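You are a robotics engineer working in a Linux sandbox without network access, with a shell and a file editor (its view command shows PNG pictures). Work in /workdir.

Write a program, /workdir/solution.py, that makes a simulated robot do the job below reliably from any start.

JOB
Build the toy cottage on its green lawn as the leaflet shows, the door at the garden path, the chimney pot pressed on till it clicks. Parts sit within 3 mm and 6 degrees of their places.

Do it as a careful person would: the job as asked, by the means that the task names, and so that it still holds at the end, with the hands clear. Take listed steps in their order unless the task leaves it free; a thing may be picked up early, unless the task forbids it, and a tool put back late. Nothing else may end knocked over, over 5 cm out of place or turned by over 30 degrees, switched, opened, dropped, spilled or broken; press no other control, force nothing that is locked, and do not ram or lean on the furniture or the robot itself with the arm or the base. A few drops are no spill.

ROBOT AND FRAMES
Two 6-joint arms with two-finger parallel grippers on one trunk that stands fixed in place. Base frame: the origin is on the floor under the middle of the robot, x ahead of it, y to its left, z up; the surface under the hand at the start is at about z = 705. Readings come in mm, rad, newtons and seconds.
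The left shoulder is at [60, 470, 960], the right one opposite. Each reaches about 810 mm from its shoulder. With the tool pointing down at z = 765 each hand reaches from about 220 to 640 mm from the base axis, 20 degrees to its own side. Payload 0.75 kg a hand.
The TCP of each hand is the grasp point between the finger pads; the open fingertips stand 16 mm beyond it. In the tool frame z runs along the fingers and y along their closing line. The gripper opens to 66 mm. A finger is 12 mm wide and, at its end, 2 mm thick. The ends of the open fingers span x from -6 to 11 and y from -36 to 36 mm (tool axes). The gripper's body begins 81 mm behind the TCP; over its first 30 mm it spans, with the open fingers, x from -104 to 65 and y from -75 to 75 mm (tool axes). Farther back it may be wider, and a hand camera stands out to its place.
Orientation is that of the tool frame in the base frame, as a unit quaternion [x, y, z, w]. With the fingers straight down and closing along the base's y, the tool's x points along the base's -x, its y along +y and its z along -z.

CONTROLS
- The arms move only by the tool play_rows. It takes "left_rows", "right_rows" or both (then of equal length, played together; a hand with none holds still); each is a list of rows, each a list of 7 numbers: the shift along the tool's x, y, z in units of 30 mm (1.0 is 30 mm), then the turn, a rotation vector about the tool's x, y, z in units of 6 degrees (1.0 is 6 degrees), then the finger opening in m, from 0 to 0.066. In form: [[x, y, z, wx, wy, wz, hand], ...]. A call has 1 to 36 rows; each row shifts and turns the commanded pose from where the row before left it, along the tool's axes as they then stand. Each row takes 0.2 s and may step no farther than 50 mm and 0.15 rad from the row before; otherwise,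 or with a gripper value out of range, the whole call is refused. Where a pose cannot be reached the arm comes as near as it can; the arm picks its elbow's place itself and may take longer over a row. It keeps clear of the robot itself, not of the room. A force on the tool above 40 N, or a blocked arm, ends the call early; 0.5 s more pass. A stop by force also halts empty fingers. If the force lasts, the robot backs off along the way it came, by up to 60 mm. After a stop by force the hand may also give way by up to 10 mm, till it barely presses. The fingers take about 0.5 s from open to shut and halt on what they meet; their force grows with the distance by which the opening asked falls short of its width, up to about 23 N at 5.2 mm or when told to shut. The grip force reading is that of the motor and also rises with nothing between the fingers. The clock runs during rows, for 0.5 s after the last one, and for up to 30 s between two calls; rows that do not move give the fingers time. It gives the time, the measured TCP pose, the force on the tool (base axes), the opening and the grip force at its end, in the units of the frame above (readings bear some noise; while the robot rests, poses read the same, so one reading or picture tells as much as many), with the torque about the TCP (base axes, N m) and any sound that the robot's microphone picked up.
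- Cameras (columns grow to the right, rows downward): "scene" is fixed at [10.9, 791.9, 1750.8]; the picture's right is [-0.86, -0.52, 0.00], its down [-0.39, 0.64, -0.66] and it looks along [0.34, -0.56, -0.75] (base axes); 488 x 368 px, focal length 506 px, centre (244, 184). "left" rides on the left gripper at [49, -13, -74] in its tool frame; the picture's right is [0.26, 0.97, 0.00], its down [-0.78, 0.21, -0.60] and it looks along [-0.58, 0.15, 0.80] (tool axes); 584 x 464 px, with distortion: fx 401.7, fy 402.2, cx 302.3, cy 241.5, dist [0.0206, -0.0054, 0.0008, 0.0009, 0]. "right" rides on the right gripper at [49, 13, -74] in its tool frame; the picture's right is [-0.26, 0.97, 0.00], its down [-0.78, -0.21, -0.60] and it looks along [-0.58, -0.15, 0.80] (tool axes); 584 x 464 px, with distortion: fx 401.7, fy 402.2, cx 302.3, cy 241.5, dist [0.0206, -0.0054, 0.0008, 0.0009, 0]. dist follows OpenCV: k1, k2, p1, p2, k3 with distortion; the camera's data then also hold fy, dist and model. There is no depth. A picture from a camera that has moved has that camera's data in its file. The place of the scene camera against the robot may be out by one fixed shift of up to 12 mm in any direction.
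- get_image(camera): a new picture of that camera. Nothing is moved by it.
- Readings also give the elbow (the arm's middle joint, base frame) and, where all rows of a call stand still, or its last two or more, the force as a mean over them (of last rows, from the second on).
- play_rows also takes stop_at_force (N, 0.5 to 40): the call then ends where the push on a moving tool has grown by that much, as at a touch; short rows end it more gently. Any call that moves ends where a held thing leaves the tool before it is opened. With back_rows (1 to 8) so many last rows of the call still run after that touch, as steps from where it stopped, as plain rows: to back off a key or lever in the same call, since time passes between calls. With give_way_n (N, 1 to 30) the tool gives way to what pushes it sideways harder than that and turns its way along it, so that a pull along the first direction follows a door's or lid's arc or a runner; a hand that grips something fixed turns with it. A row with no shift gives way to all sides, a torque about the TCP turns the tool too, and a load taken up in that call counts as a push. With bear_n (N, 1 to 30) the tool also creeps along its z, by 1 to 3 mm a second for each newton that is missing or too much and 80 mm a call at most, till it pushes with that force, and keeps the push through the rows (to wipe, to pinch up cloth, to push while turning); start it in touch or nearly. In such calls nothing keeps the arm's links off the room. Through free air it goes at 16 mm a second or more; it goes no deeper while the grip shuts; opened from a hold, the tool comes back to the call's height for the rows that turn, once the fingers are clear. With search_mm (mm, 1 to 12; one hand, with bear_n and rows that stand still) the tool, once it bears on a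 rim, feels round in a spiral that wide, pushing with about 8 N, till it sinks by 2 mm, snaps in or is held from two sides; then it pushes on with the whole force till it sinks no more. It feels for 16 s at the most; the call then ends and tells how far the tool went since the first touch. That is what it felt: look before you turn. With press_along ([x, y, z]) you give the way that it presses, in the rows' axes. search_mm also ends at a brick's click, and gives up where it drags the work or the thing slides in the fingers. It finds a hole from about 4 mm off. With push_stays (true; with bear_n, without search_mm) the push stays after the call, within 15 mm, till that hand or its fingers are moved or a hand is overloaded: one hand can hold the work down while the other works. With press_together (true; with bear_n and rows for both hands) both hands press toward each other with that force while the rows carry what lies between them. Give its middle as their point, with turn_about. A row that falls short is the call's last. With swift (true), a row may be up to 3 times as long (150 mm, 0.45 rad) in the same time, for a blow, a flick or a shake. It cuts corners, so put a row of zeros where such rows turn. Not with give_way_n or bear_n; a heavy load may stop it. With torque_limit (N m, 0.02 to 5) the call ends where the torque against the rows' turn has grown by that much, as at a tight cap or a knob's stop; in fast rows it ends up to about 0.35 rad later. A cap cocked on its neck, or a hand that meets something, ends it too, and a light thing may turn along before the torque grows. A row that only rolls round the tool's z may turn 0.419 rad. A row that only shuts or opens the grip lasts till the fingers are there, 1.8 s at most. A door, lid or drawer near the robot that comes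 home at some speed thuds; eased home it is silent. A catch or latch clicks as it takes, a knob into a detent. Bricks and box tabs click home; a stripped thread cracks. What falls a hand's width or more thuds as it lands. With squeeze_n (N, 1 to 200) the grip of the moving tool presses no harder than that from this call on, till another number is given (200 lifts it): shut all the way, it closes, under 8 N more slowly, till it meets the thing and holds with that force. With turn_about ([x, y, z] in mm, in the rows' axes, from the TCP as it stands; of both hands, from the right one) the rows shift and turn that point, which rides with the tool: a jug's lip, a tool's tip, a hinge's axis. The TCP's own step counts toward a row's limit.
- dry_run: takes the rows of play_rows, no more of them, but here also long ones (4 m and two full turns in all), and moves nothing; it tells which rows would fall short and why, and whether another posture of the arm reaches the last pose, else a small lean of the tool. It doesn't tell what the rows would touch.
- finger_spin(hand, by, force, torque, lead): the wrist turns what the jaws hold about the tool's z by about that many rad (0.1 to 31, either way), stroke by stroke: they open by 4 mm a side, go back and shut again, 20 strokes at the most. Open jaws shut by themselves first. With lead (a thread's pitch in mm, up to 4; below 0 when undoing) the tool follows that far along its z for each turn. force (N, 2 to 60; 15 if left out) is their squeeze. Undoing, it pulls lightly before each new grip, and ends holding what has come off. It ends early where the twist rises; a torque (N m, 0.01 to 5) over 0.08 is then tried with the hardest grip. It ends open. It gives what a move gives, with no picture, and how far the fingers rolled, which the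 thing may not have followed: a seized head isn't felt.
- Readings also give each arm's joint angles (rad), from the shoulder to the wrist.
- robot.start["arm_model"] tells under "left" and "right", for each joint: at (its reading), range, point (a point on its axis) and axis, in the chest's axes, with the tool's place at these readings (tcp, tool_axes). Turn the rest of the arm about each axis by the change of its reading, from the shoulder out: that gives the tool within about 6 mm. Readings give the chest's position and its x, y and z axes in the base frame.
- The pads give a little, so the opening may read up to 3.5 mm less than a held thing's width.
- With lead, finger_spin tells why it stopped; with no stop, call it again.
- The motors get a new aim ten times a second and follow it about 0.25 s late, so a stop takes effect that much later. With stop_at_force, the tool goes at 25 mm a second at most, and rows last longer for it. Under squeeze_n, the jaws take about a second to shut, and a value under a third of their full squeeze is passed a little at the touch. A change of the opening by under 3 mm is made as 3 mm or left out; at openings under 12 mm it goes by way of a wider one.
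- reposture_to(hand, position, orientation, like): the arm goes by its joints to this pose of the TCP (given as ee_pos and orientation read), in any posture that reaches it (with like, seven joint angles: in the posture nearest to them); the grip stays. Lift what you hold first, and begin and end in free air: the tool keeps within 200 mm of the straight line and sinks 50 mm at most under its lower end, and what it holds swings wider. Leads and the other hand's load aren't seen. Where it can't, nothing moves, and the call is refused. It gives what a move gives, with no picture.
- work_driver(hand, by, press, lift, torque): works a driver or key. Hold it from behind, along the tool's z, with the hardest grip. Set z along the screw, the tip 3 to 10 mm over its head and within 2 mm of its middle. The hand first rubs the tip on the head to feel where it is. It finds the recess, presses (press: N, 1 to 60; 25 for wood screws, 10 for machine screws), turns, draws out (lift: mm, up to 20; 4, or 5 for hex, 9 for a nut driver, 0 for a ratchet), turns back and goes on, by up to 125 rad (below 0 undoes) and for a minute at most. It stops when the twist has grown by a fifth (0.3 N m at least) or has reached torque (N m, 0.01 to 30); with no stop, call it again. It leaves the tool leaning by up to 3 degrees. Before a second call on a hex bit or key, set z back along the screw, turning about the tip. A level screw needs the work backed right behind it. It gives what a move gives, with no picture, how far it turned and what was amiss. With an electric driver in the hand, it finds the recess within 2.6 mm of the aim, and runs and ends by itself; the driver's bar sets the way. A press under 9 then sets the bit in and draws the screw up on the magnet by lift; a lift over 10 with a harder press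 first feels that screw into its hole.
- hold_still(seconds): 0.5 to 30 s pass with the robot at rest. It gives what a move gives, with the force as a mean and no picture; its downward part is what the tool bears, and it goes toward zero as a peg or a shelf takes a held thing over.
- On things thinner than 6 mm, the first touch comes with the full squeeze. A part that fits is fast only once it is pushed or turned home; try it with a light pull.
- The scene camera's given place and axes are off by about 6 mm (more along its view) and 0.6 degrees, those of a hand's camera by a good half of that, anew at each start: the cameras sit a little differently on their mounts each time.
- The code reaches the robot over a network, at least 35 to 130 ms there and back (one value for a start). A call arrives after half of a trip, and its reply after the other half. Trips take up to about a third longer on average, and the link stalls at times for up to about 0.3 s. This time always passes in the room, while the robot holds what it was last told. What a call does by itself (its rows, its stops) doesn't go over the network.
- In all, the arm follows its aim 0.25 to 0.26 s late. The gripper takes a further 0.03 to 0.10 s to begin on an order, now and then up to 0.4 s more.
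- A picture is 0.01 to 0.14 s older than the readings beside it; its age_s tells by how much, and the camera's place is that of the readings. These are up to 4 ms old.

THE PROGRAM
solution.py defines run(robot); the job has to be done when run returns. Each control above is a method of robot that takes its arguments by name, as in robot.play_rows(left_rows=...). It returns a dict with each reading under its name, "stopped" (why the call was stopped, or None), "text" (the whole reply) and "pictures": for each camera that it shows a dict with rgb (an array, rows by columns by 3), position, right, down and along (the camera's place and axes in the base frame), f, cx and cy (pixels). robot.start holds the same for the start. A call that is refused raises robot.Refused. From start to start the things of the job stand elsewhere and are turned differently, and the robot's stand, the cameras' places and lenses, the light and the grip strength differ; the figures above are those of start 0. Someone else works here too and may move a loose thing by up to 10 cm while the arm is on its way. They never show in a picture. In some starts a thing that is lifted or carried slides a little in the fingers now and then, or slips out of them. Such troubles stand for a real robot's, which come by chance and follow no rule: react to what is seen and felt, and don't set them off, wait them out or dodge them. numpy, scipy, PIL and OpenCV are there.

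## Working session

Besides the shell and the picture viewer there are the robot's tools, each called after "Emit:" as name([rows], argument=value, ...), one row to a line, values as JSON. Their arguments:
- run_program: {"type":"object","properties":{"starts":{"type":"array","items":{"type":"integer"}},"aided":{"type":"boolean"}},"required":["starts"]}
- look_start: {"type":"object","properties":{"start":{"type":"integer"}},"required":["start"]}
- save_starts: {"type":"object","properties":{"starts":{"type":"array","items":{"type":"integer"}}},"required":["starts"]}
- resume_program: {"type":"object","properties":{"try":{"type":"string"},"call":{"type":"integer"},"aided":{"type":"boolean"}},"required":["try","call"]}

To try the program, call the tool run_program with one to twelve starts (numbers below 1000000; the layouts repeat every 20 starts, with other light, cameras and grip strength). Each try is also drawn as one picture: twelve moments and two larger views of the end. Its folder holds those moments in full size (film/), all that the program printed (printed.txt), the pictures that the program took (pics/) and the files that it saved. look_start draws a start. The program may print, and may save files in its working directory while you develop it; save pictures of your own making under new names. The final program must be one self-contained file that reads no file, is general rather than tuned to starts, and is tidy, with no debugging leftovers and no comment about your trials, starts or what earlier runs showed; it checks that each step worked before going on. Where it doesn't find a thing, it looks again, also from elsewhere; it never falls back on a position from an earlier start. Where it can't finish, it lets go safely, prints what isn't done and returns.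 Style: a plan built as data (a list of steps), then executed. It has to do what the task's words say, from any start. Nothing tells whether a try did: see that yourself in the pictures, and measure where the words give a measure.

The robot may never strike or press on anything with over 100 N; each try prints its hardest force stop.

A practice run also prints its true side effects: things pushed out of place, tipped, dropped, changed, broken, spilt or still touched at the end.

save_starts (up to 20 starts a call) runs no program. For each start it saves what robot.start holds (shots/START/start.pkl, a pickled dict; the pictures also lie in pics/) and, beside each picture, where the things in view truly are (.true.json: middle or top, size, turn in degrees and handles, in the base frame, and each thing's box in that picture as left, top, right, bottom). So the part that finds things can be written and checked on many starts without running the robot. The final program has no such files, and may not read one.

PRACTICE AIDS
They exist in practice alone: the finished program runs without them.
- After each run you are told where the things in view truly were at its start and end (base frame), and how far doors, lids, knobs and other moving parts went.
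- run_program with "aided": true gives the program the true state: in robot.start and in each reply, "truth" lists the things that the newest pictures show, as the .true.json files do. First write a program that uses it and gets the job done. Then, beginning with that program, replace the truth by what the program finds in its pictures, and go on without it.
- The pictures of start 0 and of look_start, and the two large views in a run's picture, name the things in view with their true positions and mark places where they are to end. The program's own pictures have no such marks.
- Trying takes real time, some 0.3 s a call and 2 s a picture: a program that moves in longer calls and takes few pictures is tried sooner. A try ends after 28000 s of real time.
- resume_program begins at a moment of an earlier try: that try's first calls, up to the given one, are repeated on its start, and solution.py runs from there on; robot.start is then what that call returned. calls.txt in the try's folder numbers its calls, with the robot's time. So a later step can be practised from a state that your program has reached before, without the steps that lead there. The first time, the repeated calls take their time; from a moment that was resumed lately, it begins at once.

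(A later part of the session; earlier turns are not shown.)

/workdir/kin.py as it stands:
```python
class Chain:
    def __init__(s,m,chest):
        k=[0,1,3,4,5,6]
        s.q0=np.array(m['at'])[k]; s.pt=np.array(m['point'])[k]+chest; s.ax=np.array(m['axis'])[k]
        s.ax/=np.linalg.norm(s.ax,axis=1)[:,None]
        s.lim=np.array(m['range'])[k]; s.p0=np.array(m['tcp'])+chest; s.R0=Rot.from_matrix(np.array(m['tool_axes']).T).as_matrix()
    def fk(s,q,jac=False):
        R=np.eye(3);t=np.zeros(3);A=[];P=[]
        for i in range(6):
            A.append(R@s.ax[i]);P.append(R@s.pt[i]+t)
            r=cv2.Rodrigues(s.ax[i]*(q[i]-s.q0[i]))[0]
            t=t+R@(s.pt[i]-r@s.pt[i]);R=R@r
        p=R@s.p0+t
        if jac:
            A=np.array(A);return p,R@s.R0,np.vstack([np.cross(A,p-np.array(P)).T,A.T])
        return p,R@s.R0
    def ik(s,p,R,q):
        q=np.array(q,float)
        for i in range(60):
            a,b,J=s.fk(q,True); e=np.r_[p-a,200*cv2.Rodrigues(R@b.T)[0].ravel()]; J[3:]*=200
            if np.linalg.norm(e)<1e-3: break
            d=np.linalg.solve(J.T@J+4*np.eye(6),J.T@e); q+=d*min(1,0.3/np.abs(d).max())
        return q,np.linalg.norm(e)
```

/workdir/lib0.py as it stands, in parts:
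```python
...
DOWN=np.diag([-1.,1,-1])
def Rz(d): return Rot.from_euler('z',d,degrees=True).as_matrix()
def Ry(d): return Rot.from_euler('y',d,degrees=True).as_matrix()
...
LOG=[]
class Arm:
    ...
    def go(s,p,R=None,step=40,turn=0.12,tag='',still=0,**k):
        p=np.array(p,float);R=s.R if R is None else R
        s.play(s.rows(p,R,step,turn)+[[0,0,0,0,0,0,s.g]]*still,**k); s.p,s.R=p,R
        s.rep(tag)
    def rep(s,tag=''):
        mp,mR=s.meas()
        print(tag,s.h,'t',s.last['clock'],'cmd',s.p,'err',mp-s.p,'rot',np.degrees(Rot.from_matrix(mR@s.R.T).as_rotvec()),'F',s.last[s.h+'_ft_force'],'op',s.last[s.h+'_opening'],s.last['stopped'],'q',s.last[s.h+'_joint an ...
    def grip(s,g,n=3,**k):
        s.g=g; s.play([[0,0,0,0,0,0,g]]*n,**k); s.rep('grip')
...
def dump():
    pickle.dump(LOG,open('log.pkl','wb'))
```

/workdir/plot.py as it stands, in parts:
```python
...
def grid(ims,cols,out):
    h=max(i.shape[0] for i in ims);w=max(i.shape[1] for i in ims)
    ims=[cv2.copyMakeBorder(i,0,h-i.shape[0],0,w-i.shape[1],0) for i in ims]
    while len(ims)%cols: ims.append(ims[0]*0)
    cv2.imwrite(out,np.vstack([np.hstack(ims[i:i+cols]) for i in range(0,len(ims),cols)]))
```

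View /workdir/v/a.png

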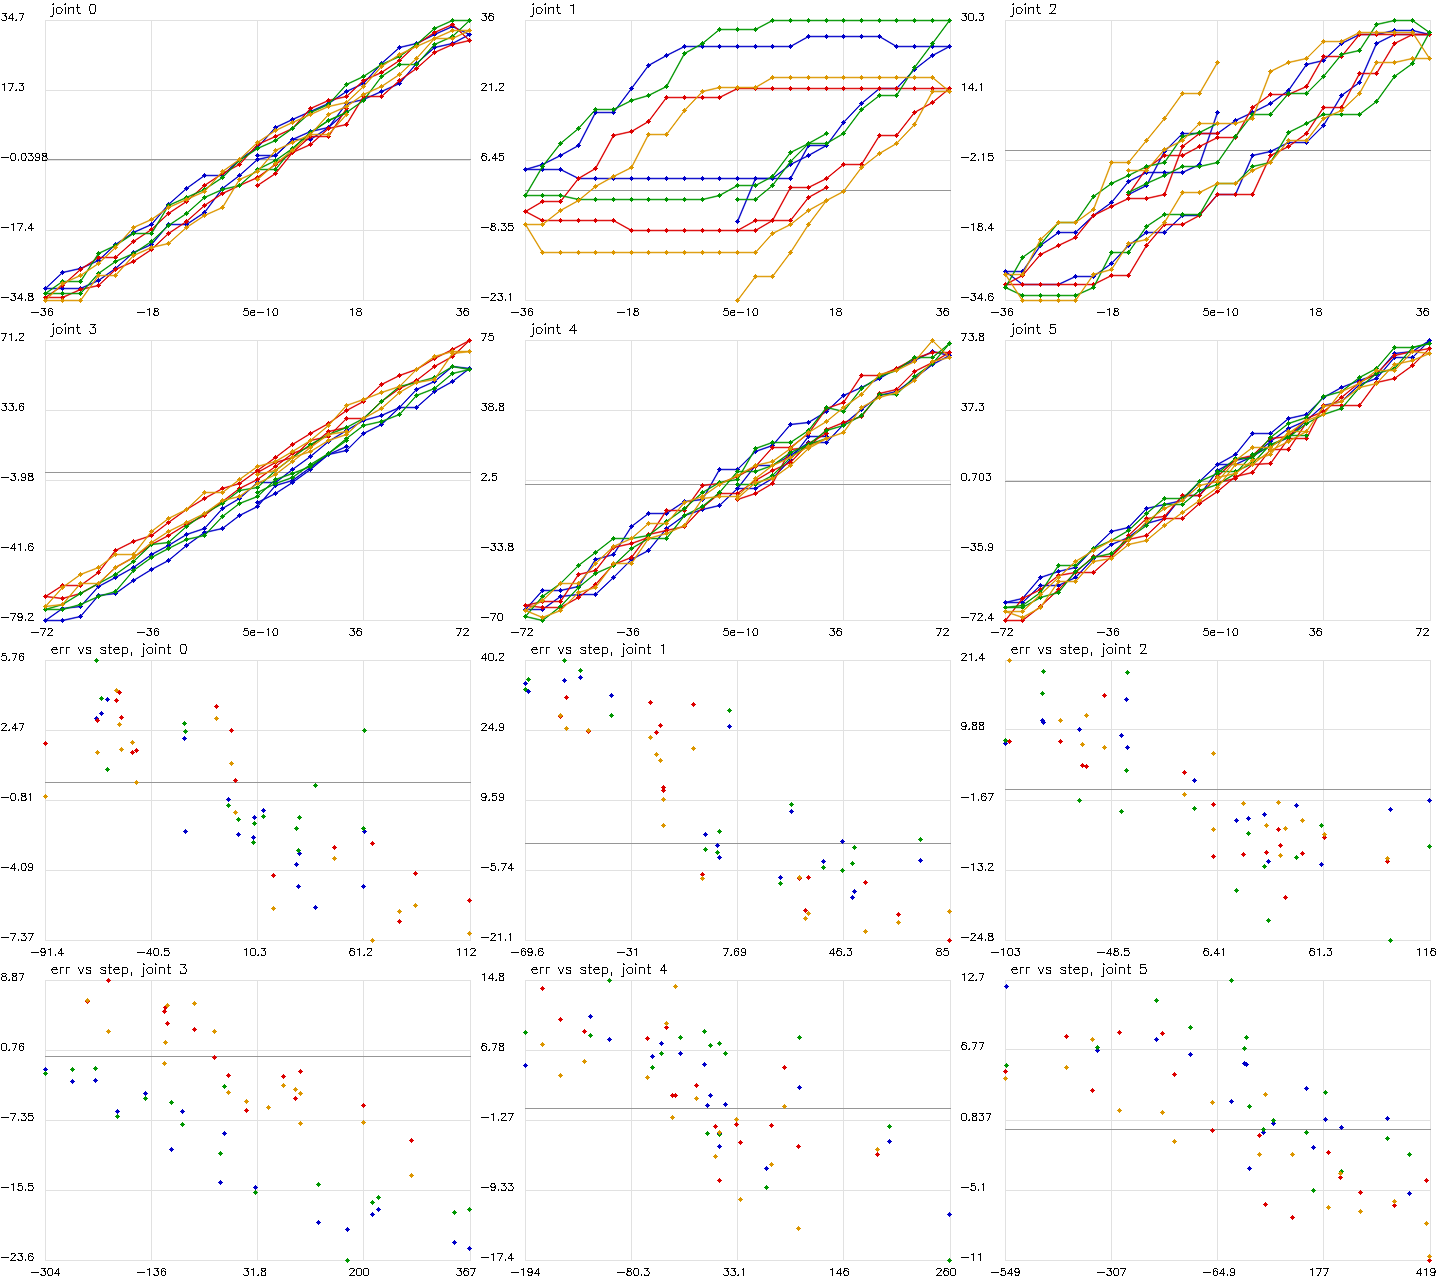

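```bash
cd /workdir; cat > t5.py <<'E'
import cv2,numpy as np,pickle
from plot import *
ims=[]
for s in range(12):
  for h in ('left','right'):
    rgb=pickle.load(open(f'shots/{s}/start.pkl','rb'))['pictures'][h]['rgb'].astype(np.float32)
    b=cv2.GaussianBlur(rgb,(0,0),1.5)+3
    l=np.log(b); u=l[...,0]-l[...,1]; v=l[...,2]-l[...,1]
    N=300
    iu=np.clip(((u+1)/2.5*N).astype(int),0,N-1); iv=np.clip(((v+1.6)/2.5*N).astype(int),0,N-1)
    cnt=np.zeros((N,N)); col=np.zeros((N,N,3))
    np.add.at(cnt,(iv,iu),1); np.add.at(col,(iv,iu),b)
    im=(col/np.maximum(cnt,1)[...,None]*1.5).clip(0,255); a=np.clip(np.log1p(cnt)/4,0,1)[...,None]
    im=(im*a+255*(1-a)).astype(np.uint8)[...,::-1].copy()
    for t in np.arange(-1.5,1.6,.5):
        cv2.line(im,(int((t+1)/2.5*N),0),(int((t+1)/2.5*N),N),(200,200,200) if t else (0,0,255)); cv2.line(im,(0,int((t+1.6)/2.5*N)),(N,int((t+1.6)/2.5*N)),(200,200,200) if t else (0,0,255))
    f=b[400:440,10:40].reshape(-1,3).mean(0)-3
    cv2.putText(im,f'{s}{h[0]} max{np.percentile(b,99.5):.0f} sd{(rgb-b+3).std():.1f}',(3,12),0,.45,(0,0,0))
    ims.append(im)
grid(ims,6,'v/a.png')
E
python3 t5.py
```

```text
(no output)
```

View /workdir/v/a.png

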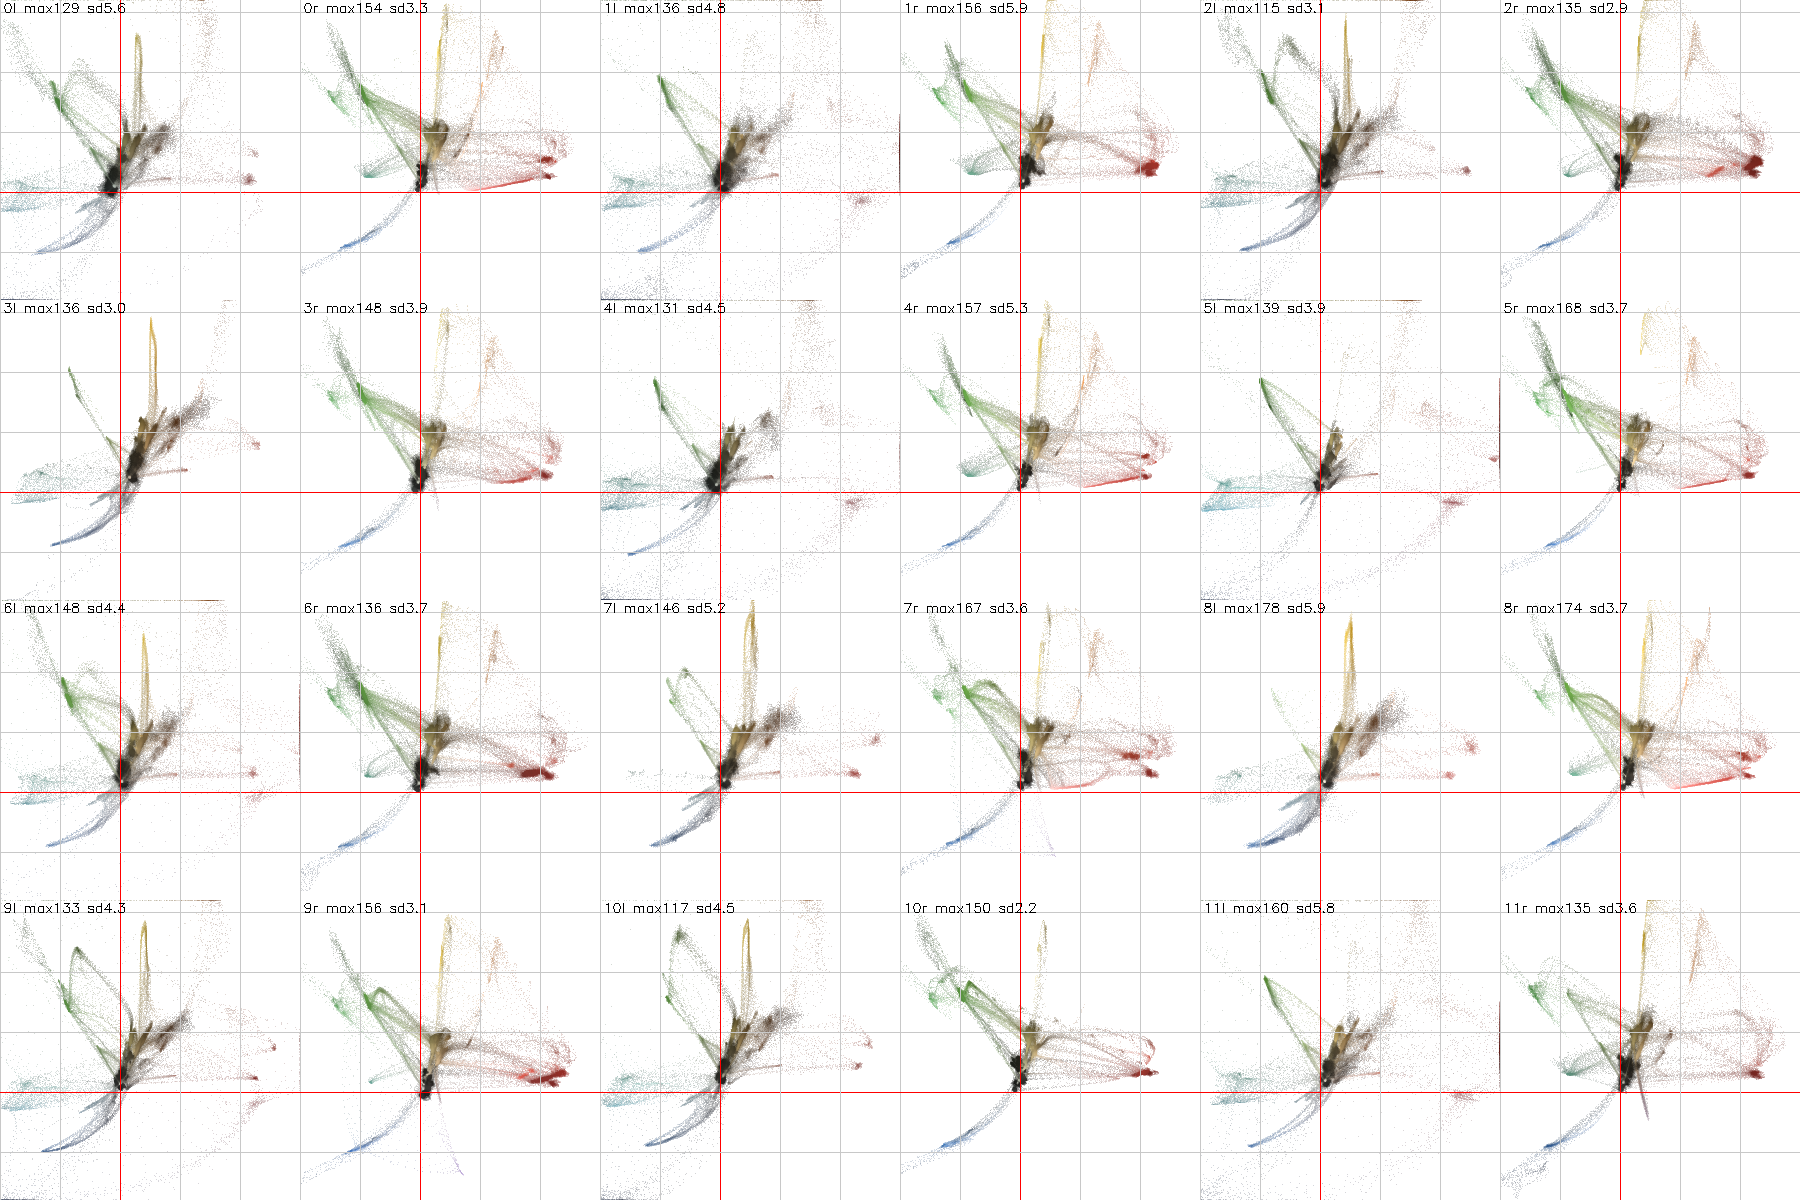

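```bash
cd /workdir; cat > ex3.py <<'E'
def run(robot):
    L=Arm(robot,'left');Q=Arm(robot,'right')
    import builtins; P=builtins.print
    L.go([380,280,960],DOWN); Q.go([380,-280,960],DOWN)
    def S(a,tag,cam=None):
        r=robot.get_image(camera=cam or a.h); LOG.append((tag,cam or a.h,r,dict(a.last)))
    for a,sg in ((L,1),(Q,-1)):
        a.go([330,sg*560,900],Rz(sg*40)@DOWN)
        for g in (0.066,0.044,0.022,0.005,0.0):
            a.grip(g,5); S(a,'open%g'%g)
        a.grip(0.066,4)
        a.go([380,sg*280,1000],DOWN)
    # right camera looks at the left gripper
    L.go([400,150,960],DOWN)
    Q.go([400,-200,1000],Rz(90)@Ry(-45)@DOWN)
    Q.go([400,-130,1020],Rz(90)@Ry(-54)@DOWN)
    for yaw in (0,-45,-90,-135,-180):
        L.go([400,150,960],Rz(yaw)@DOWN); Q.last=L.last; S(Q,'grip%d'%yaw); S(Q,'grip%d'%yaw,'scene')
    L.go([400,150,960],Rz(-90)@DOWN); L.grip(0.005,4); Q.last=L.last; S(Q,'shut')
    pickle.dump((robot.start,LOG),open('log.pkl','wb'))
E
sed -i 's/^        print(tag,s.h/        if VERB: print(tag,s.h/; s/^LOG=\[\]/LOG=[];VERB=False/' lib0.py
cat lib0.py kin.py ex3.py > solution.py
```

```text
(no output)
```

Emit:
run_program(starts=[8])

```text
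start 8: the program ran to its end; ended at 55 s after 49 calls; force stops 0; side effects: none; picture: runs/004_start8/film.png
truly, at the start (base frame, mm): cottage lawn middle [484.0, 81.0, 716.0], turned -7.0 degrees; grooved corner post middle [407.0, 285.0, 760.0], turned -90.0 degrees; grooved corner post middle [459.0, 285.0, 760.0], turned -90.0 degrees; grooved corner post middle [511.0, 285.0, 760.0], turned -90.0 degrees; grooved corner post middle [563.0, 285.0, 760.0], turned -90.0 degrees; cottage blue window panel middle [512.0, 425.0, 748.0], turned -90.0 degrees; cottage short side panel middle [404.0, 425.0, 748.0], turned -90.0 degrees; cottage short side panel middle [566.0, 425.0, 748.0], turned -90.0 degrees; cottage yellow door panel middle [458.0, 425.0, 748.0], turned -90.0 degrees; cottage roof middle [488.0, -182.0, 752.0], turned -71.0 degrees; chimney pot middle [393.0, -326.0, 720.0], turned 128.0 degrees; wooden play tray middle [485.0, 380.0, 716.0], turned -90.0 degrees; wooden play tray middle [470.0, -208.0, 712.0], turned -85.0 degrees; top grey drawer middle [474.0, 536.0, 567.0], slid to 0.0 (shut 0.0, open 296.0); left birch drawer middle [481.0, 94.0, 591.0], slid to 0.0 (shut 0.0, open 304.0)
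truly, at the end (base frame, mm): cottage lawn middle [484.0, 81.0, 716.0], turned -7.0 degrees; grooved corner post middle [407.0, 285.0, 760.0], turned -90.0 degrees; grooved corner post middle [459.0, 285.0, 760.0], turned -90.0 degrees; grooved corner post middle [511.0, 285.0, 760.0], turned -90.0 degrees; grooved corner post middle [563.0, 285.0, 760.0], turned -90.0 degrees; cottage blue window panel middle [512.0, 425.0, 748.0], turned -90.0 degrees; cottage short side panel middle [404.0, 425.0, 748.0], turned -90.0 degrees; cottage short side panel middle [566.0, 425.0, 748.0], turned -90.0 degrees; cottage yellow door panel middle [458.0, 425.0, 748.0], turned -90.0 degrees; cottage roof middle [488.0, -182.0, 752.0], turned -71.0 degrees; chimney pot middle [393.0, -326.0, 720.0], turned 128.0 degrees; wooden play tray middle [470.0, -208.0, 712.0], turned -85.0 degrees; wooden play tray middle [485.0, 380.0, 716.0], turned -90.0 degrees; left birch drawer middle [481.0, 94.0, 591.0], slid to 0.0 (shut 0.0, open 304.0); blue stacking ring middle [685.0, -120.0, 714.0], turned -90.0 degrees; leaflet middle [800.0, 238.0, 838.0], turned -78.0 degrees
truly, parts that move: top grey drawer slides from 0 (shut) to 296 (open) mm: 0 at the start, 0 to 0 on the way, 0 at the end; left birch drawer slides from 0 (shut) to 304 (open) mm: 0 at the start, 0 to 0 on the way, 0 at the end; middle birch drawer slides from 0 (shut) to 304 (open) mm: 0 at the start, 0 to 0 on the way, 0 at the end; right birch drawer slides from 0 (shut) to 304 (open) mm: 0 at the start, 0 to 0 on the way, 0 at the end
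```

```bash
cd /workdir; cat > t6.py <<'E'
import cv2,numpy as np,pickle
from plot import *
st,L=pickle.load(open('runs/004_start8/log.pkl','rb'))
def im(e,g=0.55):
    i=e[2]['pictures'][e[1]]['rgb'][...,::-1]; i=(255*(i/255.)**g).astype(np.uint8).copy()
    cv2.putText(i,e[0]+' %s %s'%(e[3]['left_opening'],e[3]['right_opening']),(3,14),0,.5,(0,255,255)); return i
grid([im(L[k]) for k in (0,2,4,5,7,9)],3,'v/a.png')
grid([im(e) for e in L[10:] if e[1]=='right'],3,'v/b.png')
E
python3 t6.py
```

```text
(no output)
```

View /workdir/v/a.png

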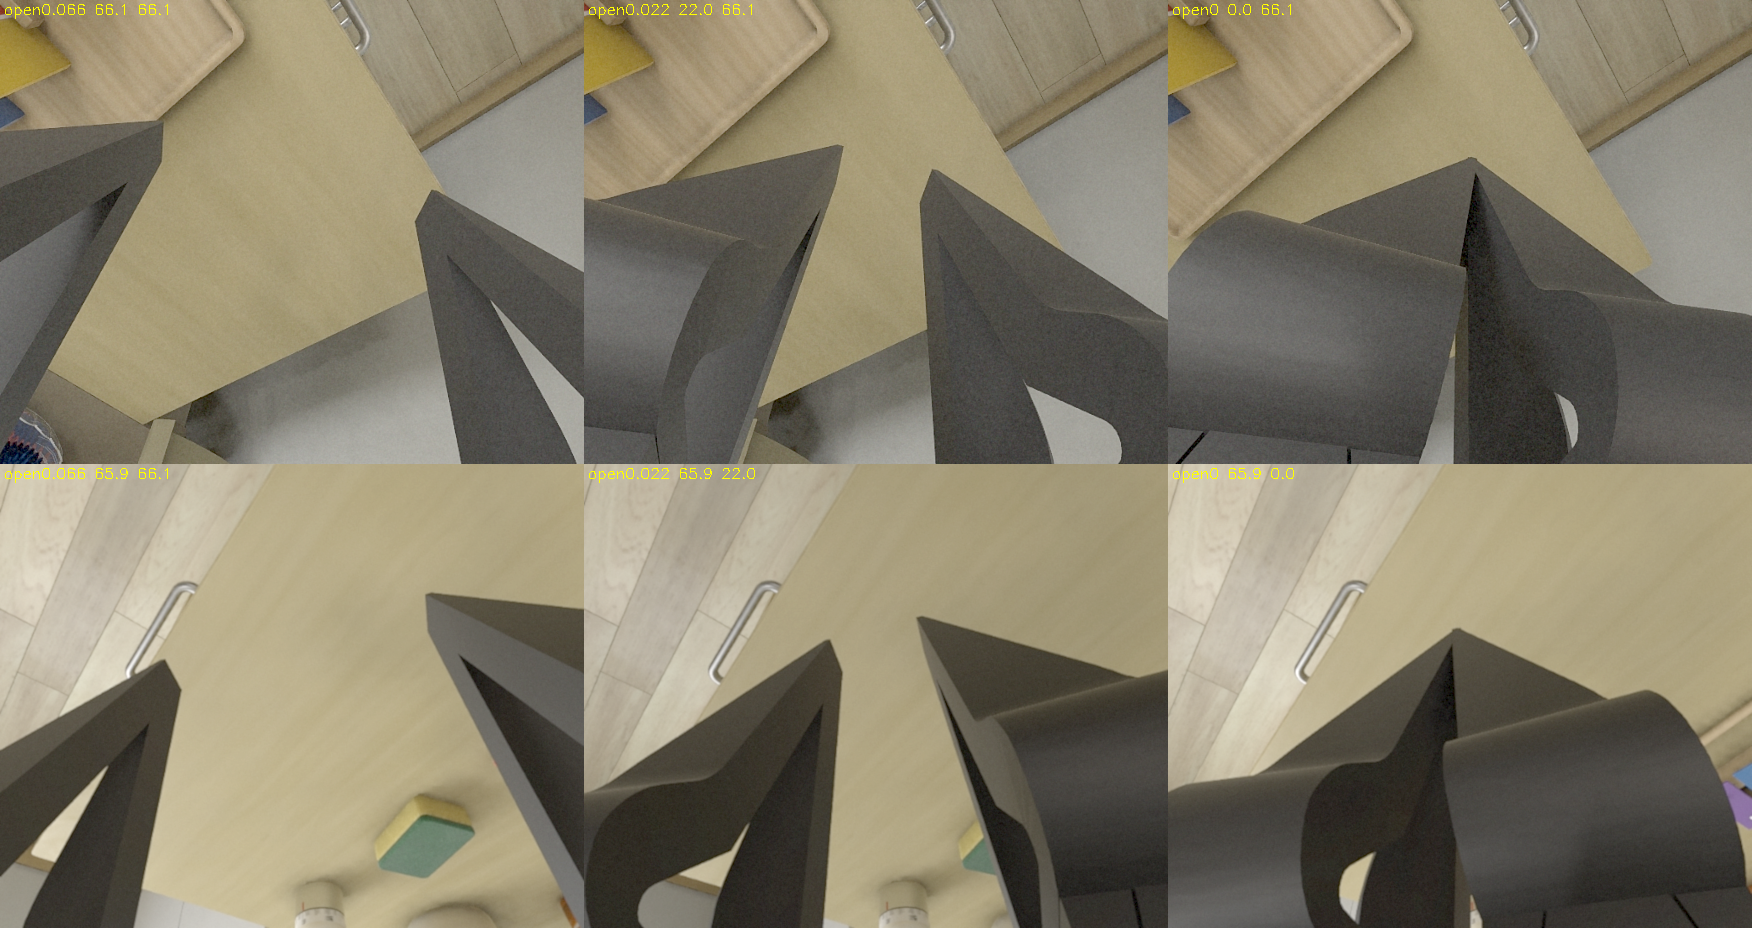

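View /workdir/v/b.png

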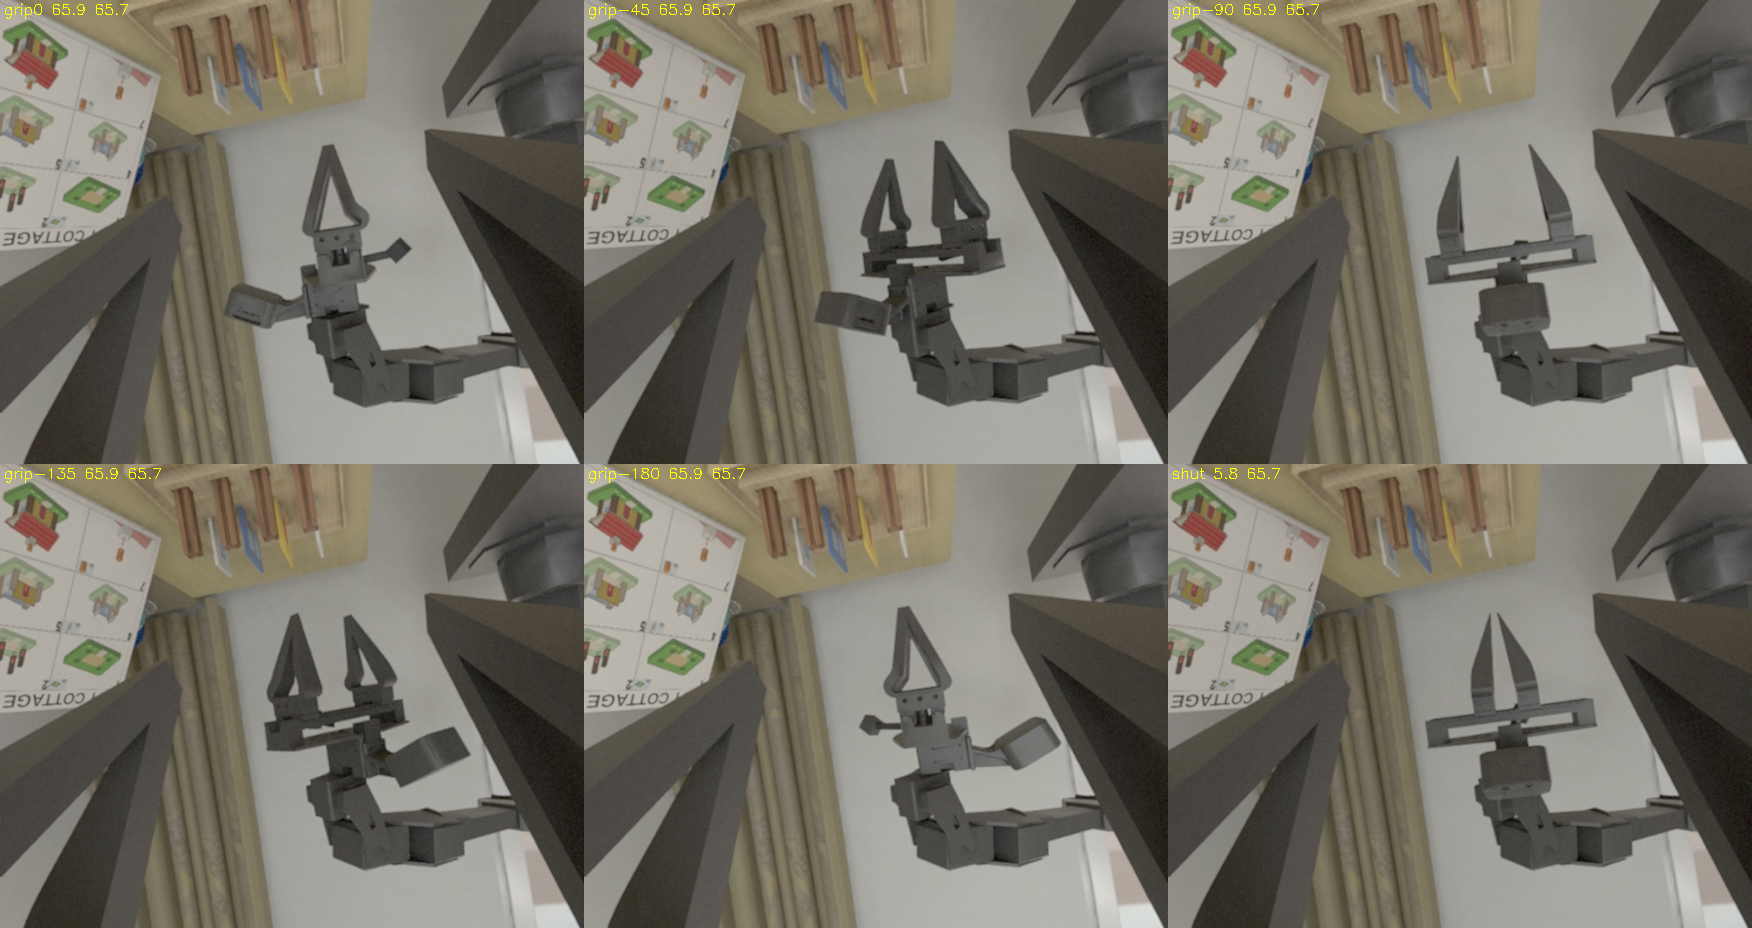

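```bash
mkdir -p /workdir/src; cd /workdir; cat > src/a_geometry.py <<'E'
"""Builds the toy cottage with two soft arms, steered by their hand cameras.

One filter holds the poses of all parts and the calibration of both arms; each picture is matched,
edge by edge, against solid models of the parts. One hand works while the other one watches.
Lengths are in mm; a pose is a 4 x 4 matrix; a twist is a shift followed by a rotation vector.
"""
import itertools
from collections import namedtuple

import cv2
import numpy as np
from scipy.spatial import ConvexHull
from scipy.spatial.transform import Rotation

UP = np.array([0.0, 0.0, 1.0])
DEG = np.pi / 180


class Trouble(Exception):
    """A step did not work."""


# ---------------------------------------------------------------- poses

def turn(vector):
    return cv2.Rodrigues(np.asarray(vector, float))[0]


def turn_vector(matrix):
    return Rotation.from_matrix(matrix).as_rotvec()


def pose(place=(0, 0, 0), rotation=None):
    result = np.eye(4)
    result[:3, 3] = place
    if rotation is not None:
        result[:3, :3] = rotation
    return result


def shift(x=0.0, y=0.0, z=0.0):
    return pose((x, y, z))


def spin(x=0.0, y=0.0, z=0.0):
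    return pose(rotation=turn((x, y, z)))


def inverse(frame):
    return pose(-frame[:3, :3].T @ frame[:3, 3], frame[:3, :3].T)


def apply(frame, points):
    return np.asarray(points, float) @ frame[:3, :3].T + frame[:3, 3]


def from_twist(twist):
    return pose(twist[:3], turn(twist[3:]))


def to_twist(frame):
    return np.r_[frame[:3, 3], turn_vector(frame[:3, :3])]


def adjoint(frame):
    """Maps a twist in the frame's own axes to one in its parent's."""
    result = np.zeros((6, 6))
    result[:3, :3] = result[3:, 3:] = frame[:3, :3]
    result[:3, 3:] = np.cross(frame[:3, 3], frame[:3, :3].T).T
    return result


def blend(first, second, share):
    step = turn_vector(second[:3, :3] @ first[:3, :3].T)
    return pose(first[:3, 3] + share * (second[:3, 3] - first[:3, 3]), turn(share * step) @ first[:3, :3])


def gap(first, second):
    """The distance and the angle between two poses."""
    twist = to_twist(inverse(first) @ second)
    return np.linalg.norm(twist[:3]), np.linalg.norm(twist[3:])


def yaw_of(frame):
    return np.arctan2(frame[1, 0], frame[0, 0])


def unit(vector):
    return vector / np.maximum(np.linalg.norm(vector, axis=-1, keepdims=True), 1e-12)


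# ---------------------------------------------------------------- shapes

class Solid:
    """A convex piece of one colour. Its outline is matched in pictures if it has a weight."""

    def __init__(self, points, colour, weight=1.0):
        self.points = np.asarray(points, float)
        self.colour, self.weight = colour, weight
        hull = ConvexHull(self.points)
        _, first, face = np.unique(np.round(hull.equations, 4) + 0.0, axis=0, return_index=True,
                                   return_inverse=True)
        self.planes = hull.equations[first]
        self.edges = [(*self.points[np.delete(hull.simplices[i], k)], hull.equations[i, :3], hull.equations[j, :3])
                      for i in range(len(face)) for k, j in enumerate(hull.neighbors[i])
                      if i < j and face[i] != face[j]]


class Shape:
    """Solids that move as one."""

    def __init__(self, solids):
        self.solids = solids
        self.planes = np.vstack([s.planes for s in solids])
        self.starts = np.cumsum([0] + [len(s.planes) for s in solids[:-1]])
        self.colours = np.array([COLOURS.index(s.colour) for s in solids])
        self.weights = np.array([s.weight for s in solids])
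        self.middles = np.array([s.points.mean(0) for s in solids])
        self.edges = np.array([e for s in solids for e in s.edges])
        self.owners = np.repeat(np.arange(len(solids)), [len(s.edges) for s in solids])
        self.points = np.vstack([s.points for s in solids])
        self.middle = (self.points.min(0) + self.points.max(0)) / 2
        self.radius = np.linalg.norm(self.points - self.middle, axis=1).max()

    def cast(self, origin, rays):
        """How far each unit ray goes before it meets the shape, and the colour that it meets."""
        far, colour = np.full(len(rays), np.inf), np.zeros(len(rays), int)
        to_middle = self.middle - origin
        near = np.flatnonzero(to_middle @ to_middle - np.maximum(rays @ to_middle, 0) ** 2 < self.radius ** 2)
        if len(near):
            slope = self.planes[:, :3] @ rays[near].T + 1e-12
            reach = -(self.planes[:, :3] @ origin + self.planes[:, 3])[:, None] / slope
            enter = np.maximum.reduceat(np.where(slope < 0, reach, -np.inf), self.starts)
            leave = np.minimum.reduceat(np.where(slope > 0, reach, np.inf), self.starts)
            enter[(enter > leave) | (enter < 1)] = np.inf
            far[near], colour[near] = enter.min(0), self.colours[enter.argmin(0)]
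        return far, colour

    def outline(self, eye, angle):
        """Points on the solids' outlines, about that angle apart as seen from the eye.

        Gives the points, the outward normals of their planes of sight, their colours and weights.
        """
        first, last, one, other = self.edges.transpose(1, 0, 2)
        sight = first - eye
        keep = ((sight * one).sum(1) * (sight * other).sum(1) < 0) & (self.weights[self.owners] > 0)
        first, last, owners = first[keep], last[keep], self.owners[keep]
        normals = unit(np.cross(first - eye, last - first))
        normals *= -np.sign(((self.middles[owners] - eye) * normals).sum(1))[:, None]
        span = np.linalg.norm(unit(first - eye) - unit(last - eye), axis=1) / angle
        counts = np.maximum(np.round(span), 1).astype(int)
        edge = np.repeat(np.arange(len(counts)), counts)
        share = (np.arange(len(edge)) - np.repeat(np.cumsum(counts) - counts, counts) + 0.5) / counts[edge]
        points = first[edge] + share[:, None] * (last - first)[edge]
        weights = self.weights[owners] * np.minimum(span / counts, 1)
        return points, normals[edge], self.colours[owners][edge], weights[edge]


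def box(xs, ys, zs):
    return np.array(list(itertools.product(xs, ys, zs)), float)


def disc(radius, heights, x=0.0, y=0.0, sides=24):
    angles = np.arange(sides) * 2 * np.pi / sides
    radius = radius * 2 / (1 + np.cos(np.pi / sides))
    return np.array([(x + radius * np.cos(a), y + radius * np.sin(a), z) for a in angles for z in heights])


def rounded(half_x, half_y, radius, heights):
    return np.vstack([disc(radius, heights, x * (half_x - radius), y * (half_y - radius), 20)
                      for x, y in CORNERS])


CORNERS = ((1, 1), (-1, 1), (-1, -1), (1, -1))
E
cat > src/b_colour.py <<'E'


# ---------------------------------------------------------------- colours

# For each colour: its means of log(R/G), log(B/G) and log(brightness / that of the wood around),
# and their spreads.
COLOUR_MODEL = {
    "wood": [((0.10, -0.50, -0.05), (0.07, 0.09, 0.30)), ((0.20, -0.45, 0.0), (0.07, 0.09, 0.25)),
             ((0.24, -0.62, -0.6), (0.08, 0.12, 0.30))],
    "green": [((-0.50, -0.85, -0.2), (0.13, 0.15, 0.35)), ((-0.55, -1.1, -1.0), (0.16, 0.25, 0.5)),
              ((-0.35, -0.6, 0.0), (0.08, 0.15, 0.3))],
    "brown": [((0.45, -0.55, -0.75), (0.11, 0.15, 0.35)), ((0.35, -0.32, -0.35), (0.08, 0.10, 0.25)),
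              ((0.5, -0.6, -1.4), (0.16, 0.2, 0.4))],
    "white": [((0.02, -0.13, 0.2), (0.07, 0.10, 0.25)), ((0.10, -0.22, -0.15), (0.07, 0.08, 0.2))],
    "black": [((0.0, -0.12, -1.1), (0.08, 0.14, 0.45))],
    "blue": [((-0.65, 0.42, -0.5), (0.25, 0.15, 0.4)), ((-0.25, 0.2, -0.4), (0.15, 0.12, 0.4))],
    "yellow": [((0.2, -1.3, 0.0), (0.08, 0.28, 0.35))],
    "red": [((1.0, -0.18, -0.45), (0.2, 0.13, 0.35)), ((0.5, -0.05, 0.1), (0.17, 0.08, 0.3))],
    "orange": [((0.55, -1.1, -0.1), (0.11, 0.25, 0.4))],
    "other": [((0.0, -0.4, -0.4), (1.2, 1.2, 1.5))],
}
COLOURS = list(COLOUR_MODEL)
COLOUR_LOW, COLOUR_HIGH, COLOUR_BINS = np.array([-1.4, -2.2, -2.4]), np.array([1.6, 1.0, 1.2]), (100, 80, 24)


def colour_table():
    """The chance of each colour, over a grid of colour features."""
    grid = np.stack(np.meshgrid(*[low + (np.arange(n) + 0.5) * (high - low) / n for low, high, n
                                  in zip(COLOUR_LOW, COLOUR_HIGH, COLOUR_BINS)], indexing="ij"), -1)
    table = np.stack([np.mean([(1 + (((grid - mean) / spread) ** 2).sum(-1) / 8) ** -5.5 / np.prod(spread)
                               for mean, spread in modes], 0) for modes in COLOUR_MODEL.values()], -1)
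    return (table / table.sum(-1, keepdims=True)).reshape(-1, len(COLOURS)).astype(np.float32)


COLOUR_TABLE = colour_table()


def colour_features(rgb):
    logs = np.log(np.maximum(rgb, 0) + 3)
    return np.stack([logs[..., 0] - logs[..., 1], logs[..., 2] - logs[..., 1],
                     np.log(np.maximum(rgb, 0) @ np.float32([0.4, 0.45, 0.15]) + 3)], -1)


class Picture:
    """An undistorted picture with the means to read colours and edges from it."""

    def __init__(self, data):
        self.rgb = np.asarray(data["rgb"], np.float32)
        self.focal = np.array([data["f"], data.get("fy", data["f"])])
        self.centre = np.array([data["cx"], data["cy"]])
        self.size = np.array(self.rgb.shape[1::-1])
        if "dist" in data:
            lens = np.array([[self.focal[0], 0, self.centre[0]], [0, self.focal[1], self.centre[1]], [0, 0, 1]])
            maps = cv2.initUndistortRectifyMap(lens, np.asarray(data["dist"], float), None, lens,
                                               tuple(map(int, self.size)), cv2.CV_32FC1)
            self.rgb = cv2.remap(self.rgb, *maps, cv2.INTER_CUBIC, borderMode=cv2.BORDER_REPLICATE)
        axes = np.column_stack([data["right"], data["down"], data["along"]])
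        self.given = pose(data["position"], Rotation.from_matrix(axes).as_matrix())
        self.smooth = cv2.GaussianBlur(self.rgb, (0, 0), 1.2)
        u, v, light = colour_features(self.smooth[::4, ::4]).reshape(-1, 3).T
        wood = (u > -0.05) & (u < 0.32) & (v > -0.7) & (v < -0.3)
        level = np.percentile(light[wood], 65) if wood.mean() > 0.04 else np.percentile(light, 85)
        self.origin = COLOUR_LOW + (0, 0, level)

    def cells(self, rgb):
        """The rows of the colour table for these RGB values."""
        cell = (colour_features(rgb) - self.origin) / (COLOUR_HIGH - COLOUR_LOW) * COLOUR_BINS
        return np.ravel_multi_index(tuple(np.moveaxis(cell.astype(int), -1, 0)), COLOUR_BINS, mode="clip")

    def chances(self):
        return COLOUR_TABLE[self.cells(self.smooth)]

    def project(self, points):
        return points[..., :2] / np.maximum(points[..., 2:], 1e-3) * self.focal + self.centre

    def rays(self, pixels):
        flat = (np.asarray(pixels, float) - self.centre) / self.focal
        return unit(np.concatenate([flat, np.ones_like(flat[..., :1])], -1))

    def holds(self, pixels, margin=6):
        return ((pixels > margin) & (pixels < self.size - 1 - margin)).all(-1)

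    def find_edges(self, pixels, normals, inner, outer, reach, keep=3):
        """For each outline point, the offsets along its normal of the edges that suit it best, and how well."""
        steps = np.arange(-reach - 4, reach + 5)
        lines = pixels[:, None] + steps[:, None] * normals[:, None]
        along = normals[:, None, ::-1] * (1, -1)
        profile = np.mean([cv2.remap(self.rgb, (lines + k * along).astype(np.float32), None, cv2.INTER_LINEAR,
                                     borderMode=cv2.BORDER_REPLICATE) for k in (-2, -1, 0, 1, 2)], 0)
        calm = cv2.GaussianBlur(profile, (5, 1), 0.8)
        slope = np.linalg.norm(calm[:, 2:] - calm[:, :-2], axis=2)
        before, here, after = slope[:, 2:-4], slope[:, 3:-3], slope[:, 4:-2]
        offsets = steps[4:-4] + np.clip((before - after) / (2 * (before - 2 * here + after) - 1e-6), -0.5, 0.5)
        cells = self.cells(cv2.blur(profile, (3, 1)))
        inside, outside = cells[:, 1:-7], cells[:, 7:-1]
        own = COLOUR_TABLE[inside, inner[:, None]] - COLOUR_TABLE[outside, inner[:, None]]
        behind = COLOUR_TABLE[outside, outer[:, None]] - COLOUR_TABLE[inside, outer[:, None]]
        suits = np.clip(own, 0, 1) ** 0.5 * (0.7 + 0.3 * np.clip(behind, -1, 1))
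        contrast = here / (calm[:, 4:-4].mean(2) + 15)
        suits *= np.clip(contrast / 0.12 - 0.3, 0, 1) * (here >= before) * (here > after) * self.holds(lines[:, 4:-4], 4)
        best = np.argsort(-suits, axis=1)[:, :keep]
        return np.take_along_axis(offsets, best, 1), np.take_along_axis(suits, best, 1)
E
cat > t7.py <<'E'
exec(open('src/a_geometry.py').read()); exec(open('src/b_colour.py').read())
import pickle
from plot import *
ims=[]
PAL=np.array([(150,190,210),(40,180,40),(20,50,110),(255,255,255),(0,0,0),(220,80,20),(0,230,230),(30,30,230),(0,130,255),(255,0,255)],float)
for s,h in ((0,'left'),(3,'left'),(7,'left'),(8,'left'),(10,'left'),(0,'right'),(4,'right'),(6,'right'),(7,'right')):
    p=Picture(pickle.load(open(f'shots/{s}/start.pkl','rb'))['pictures'][h])
    ims.append((p.chances()@PAL).astype(np.uint8))
grid(ims,3,'v/a.png')
E
python3 t7.py
```

```text
(no output)
```

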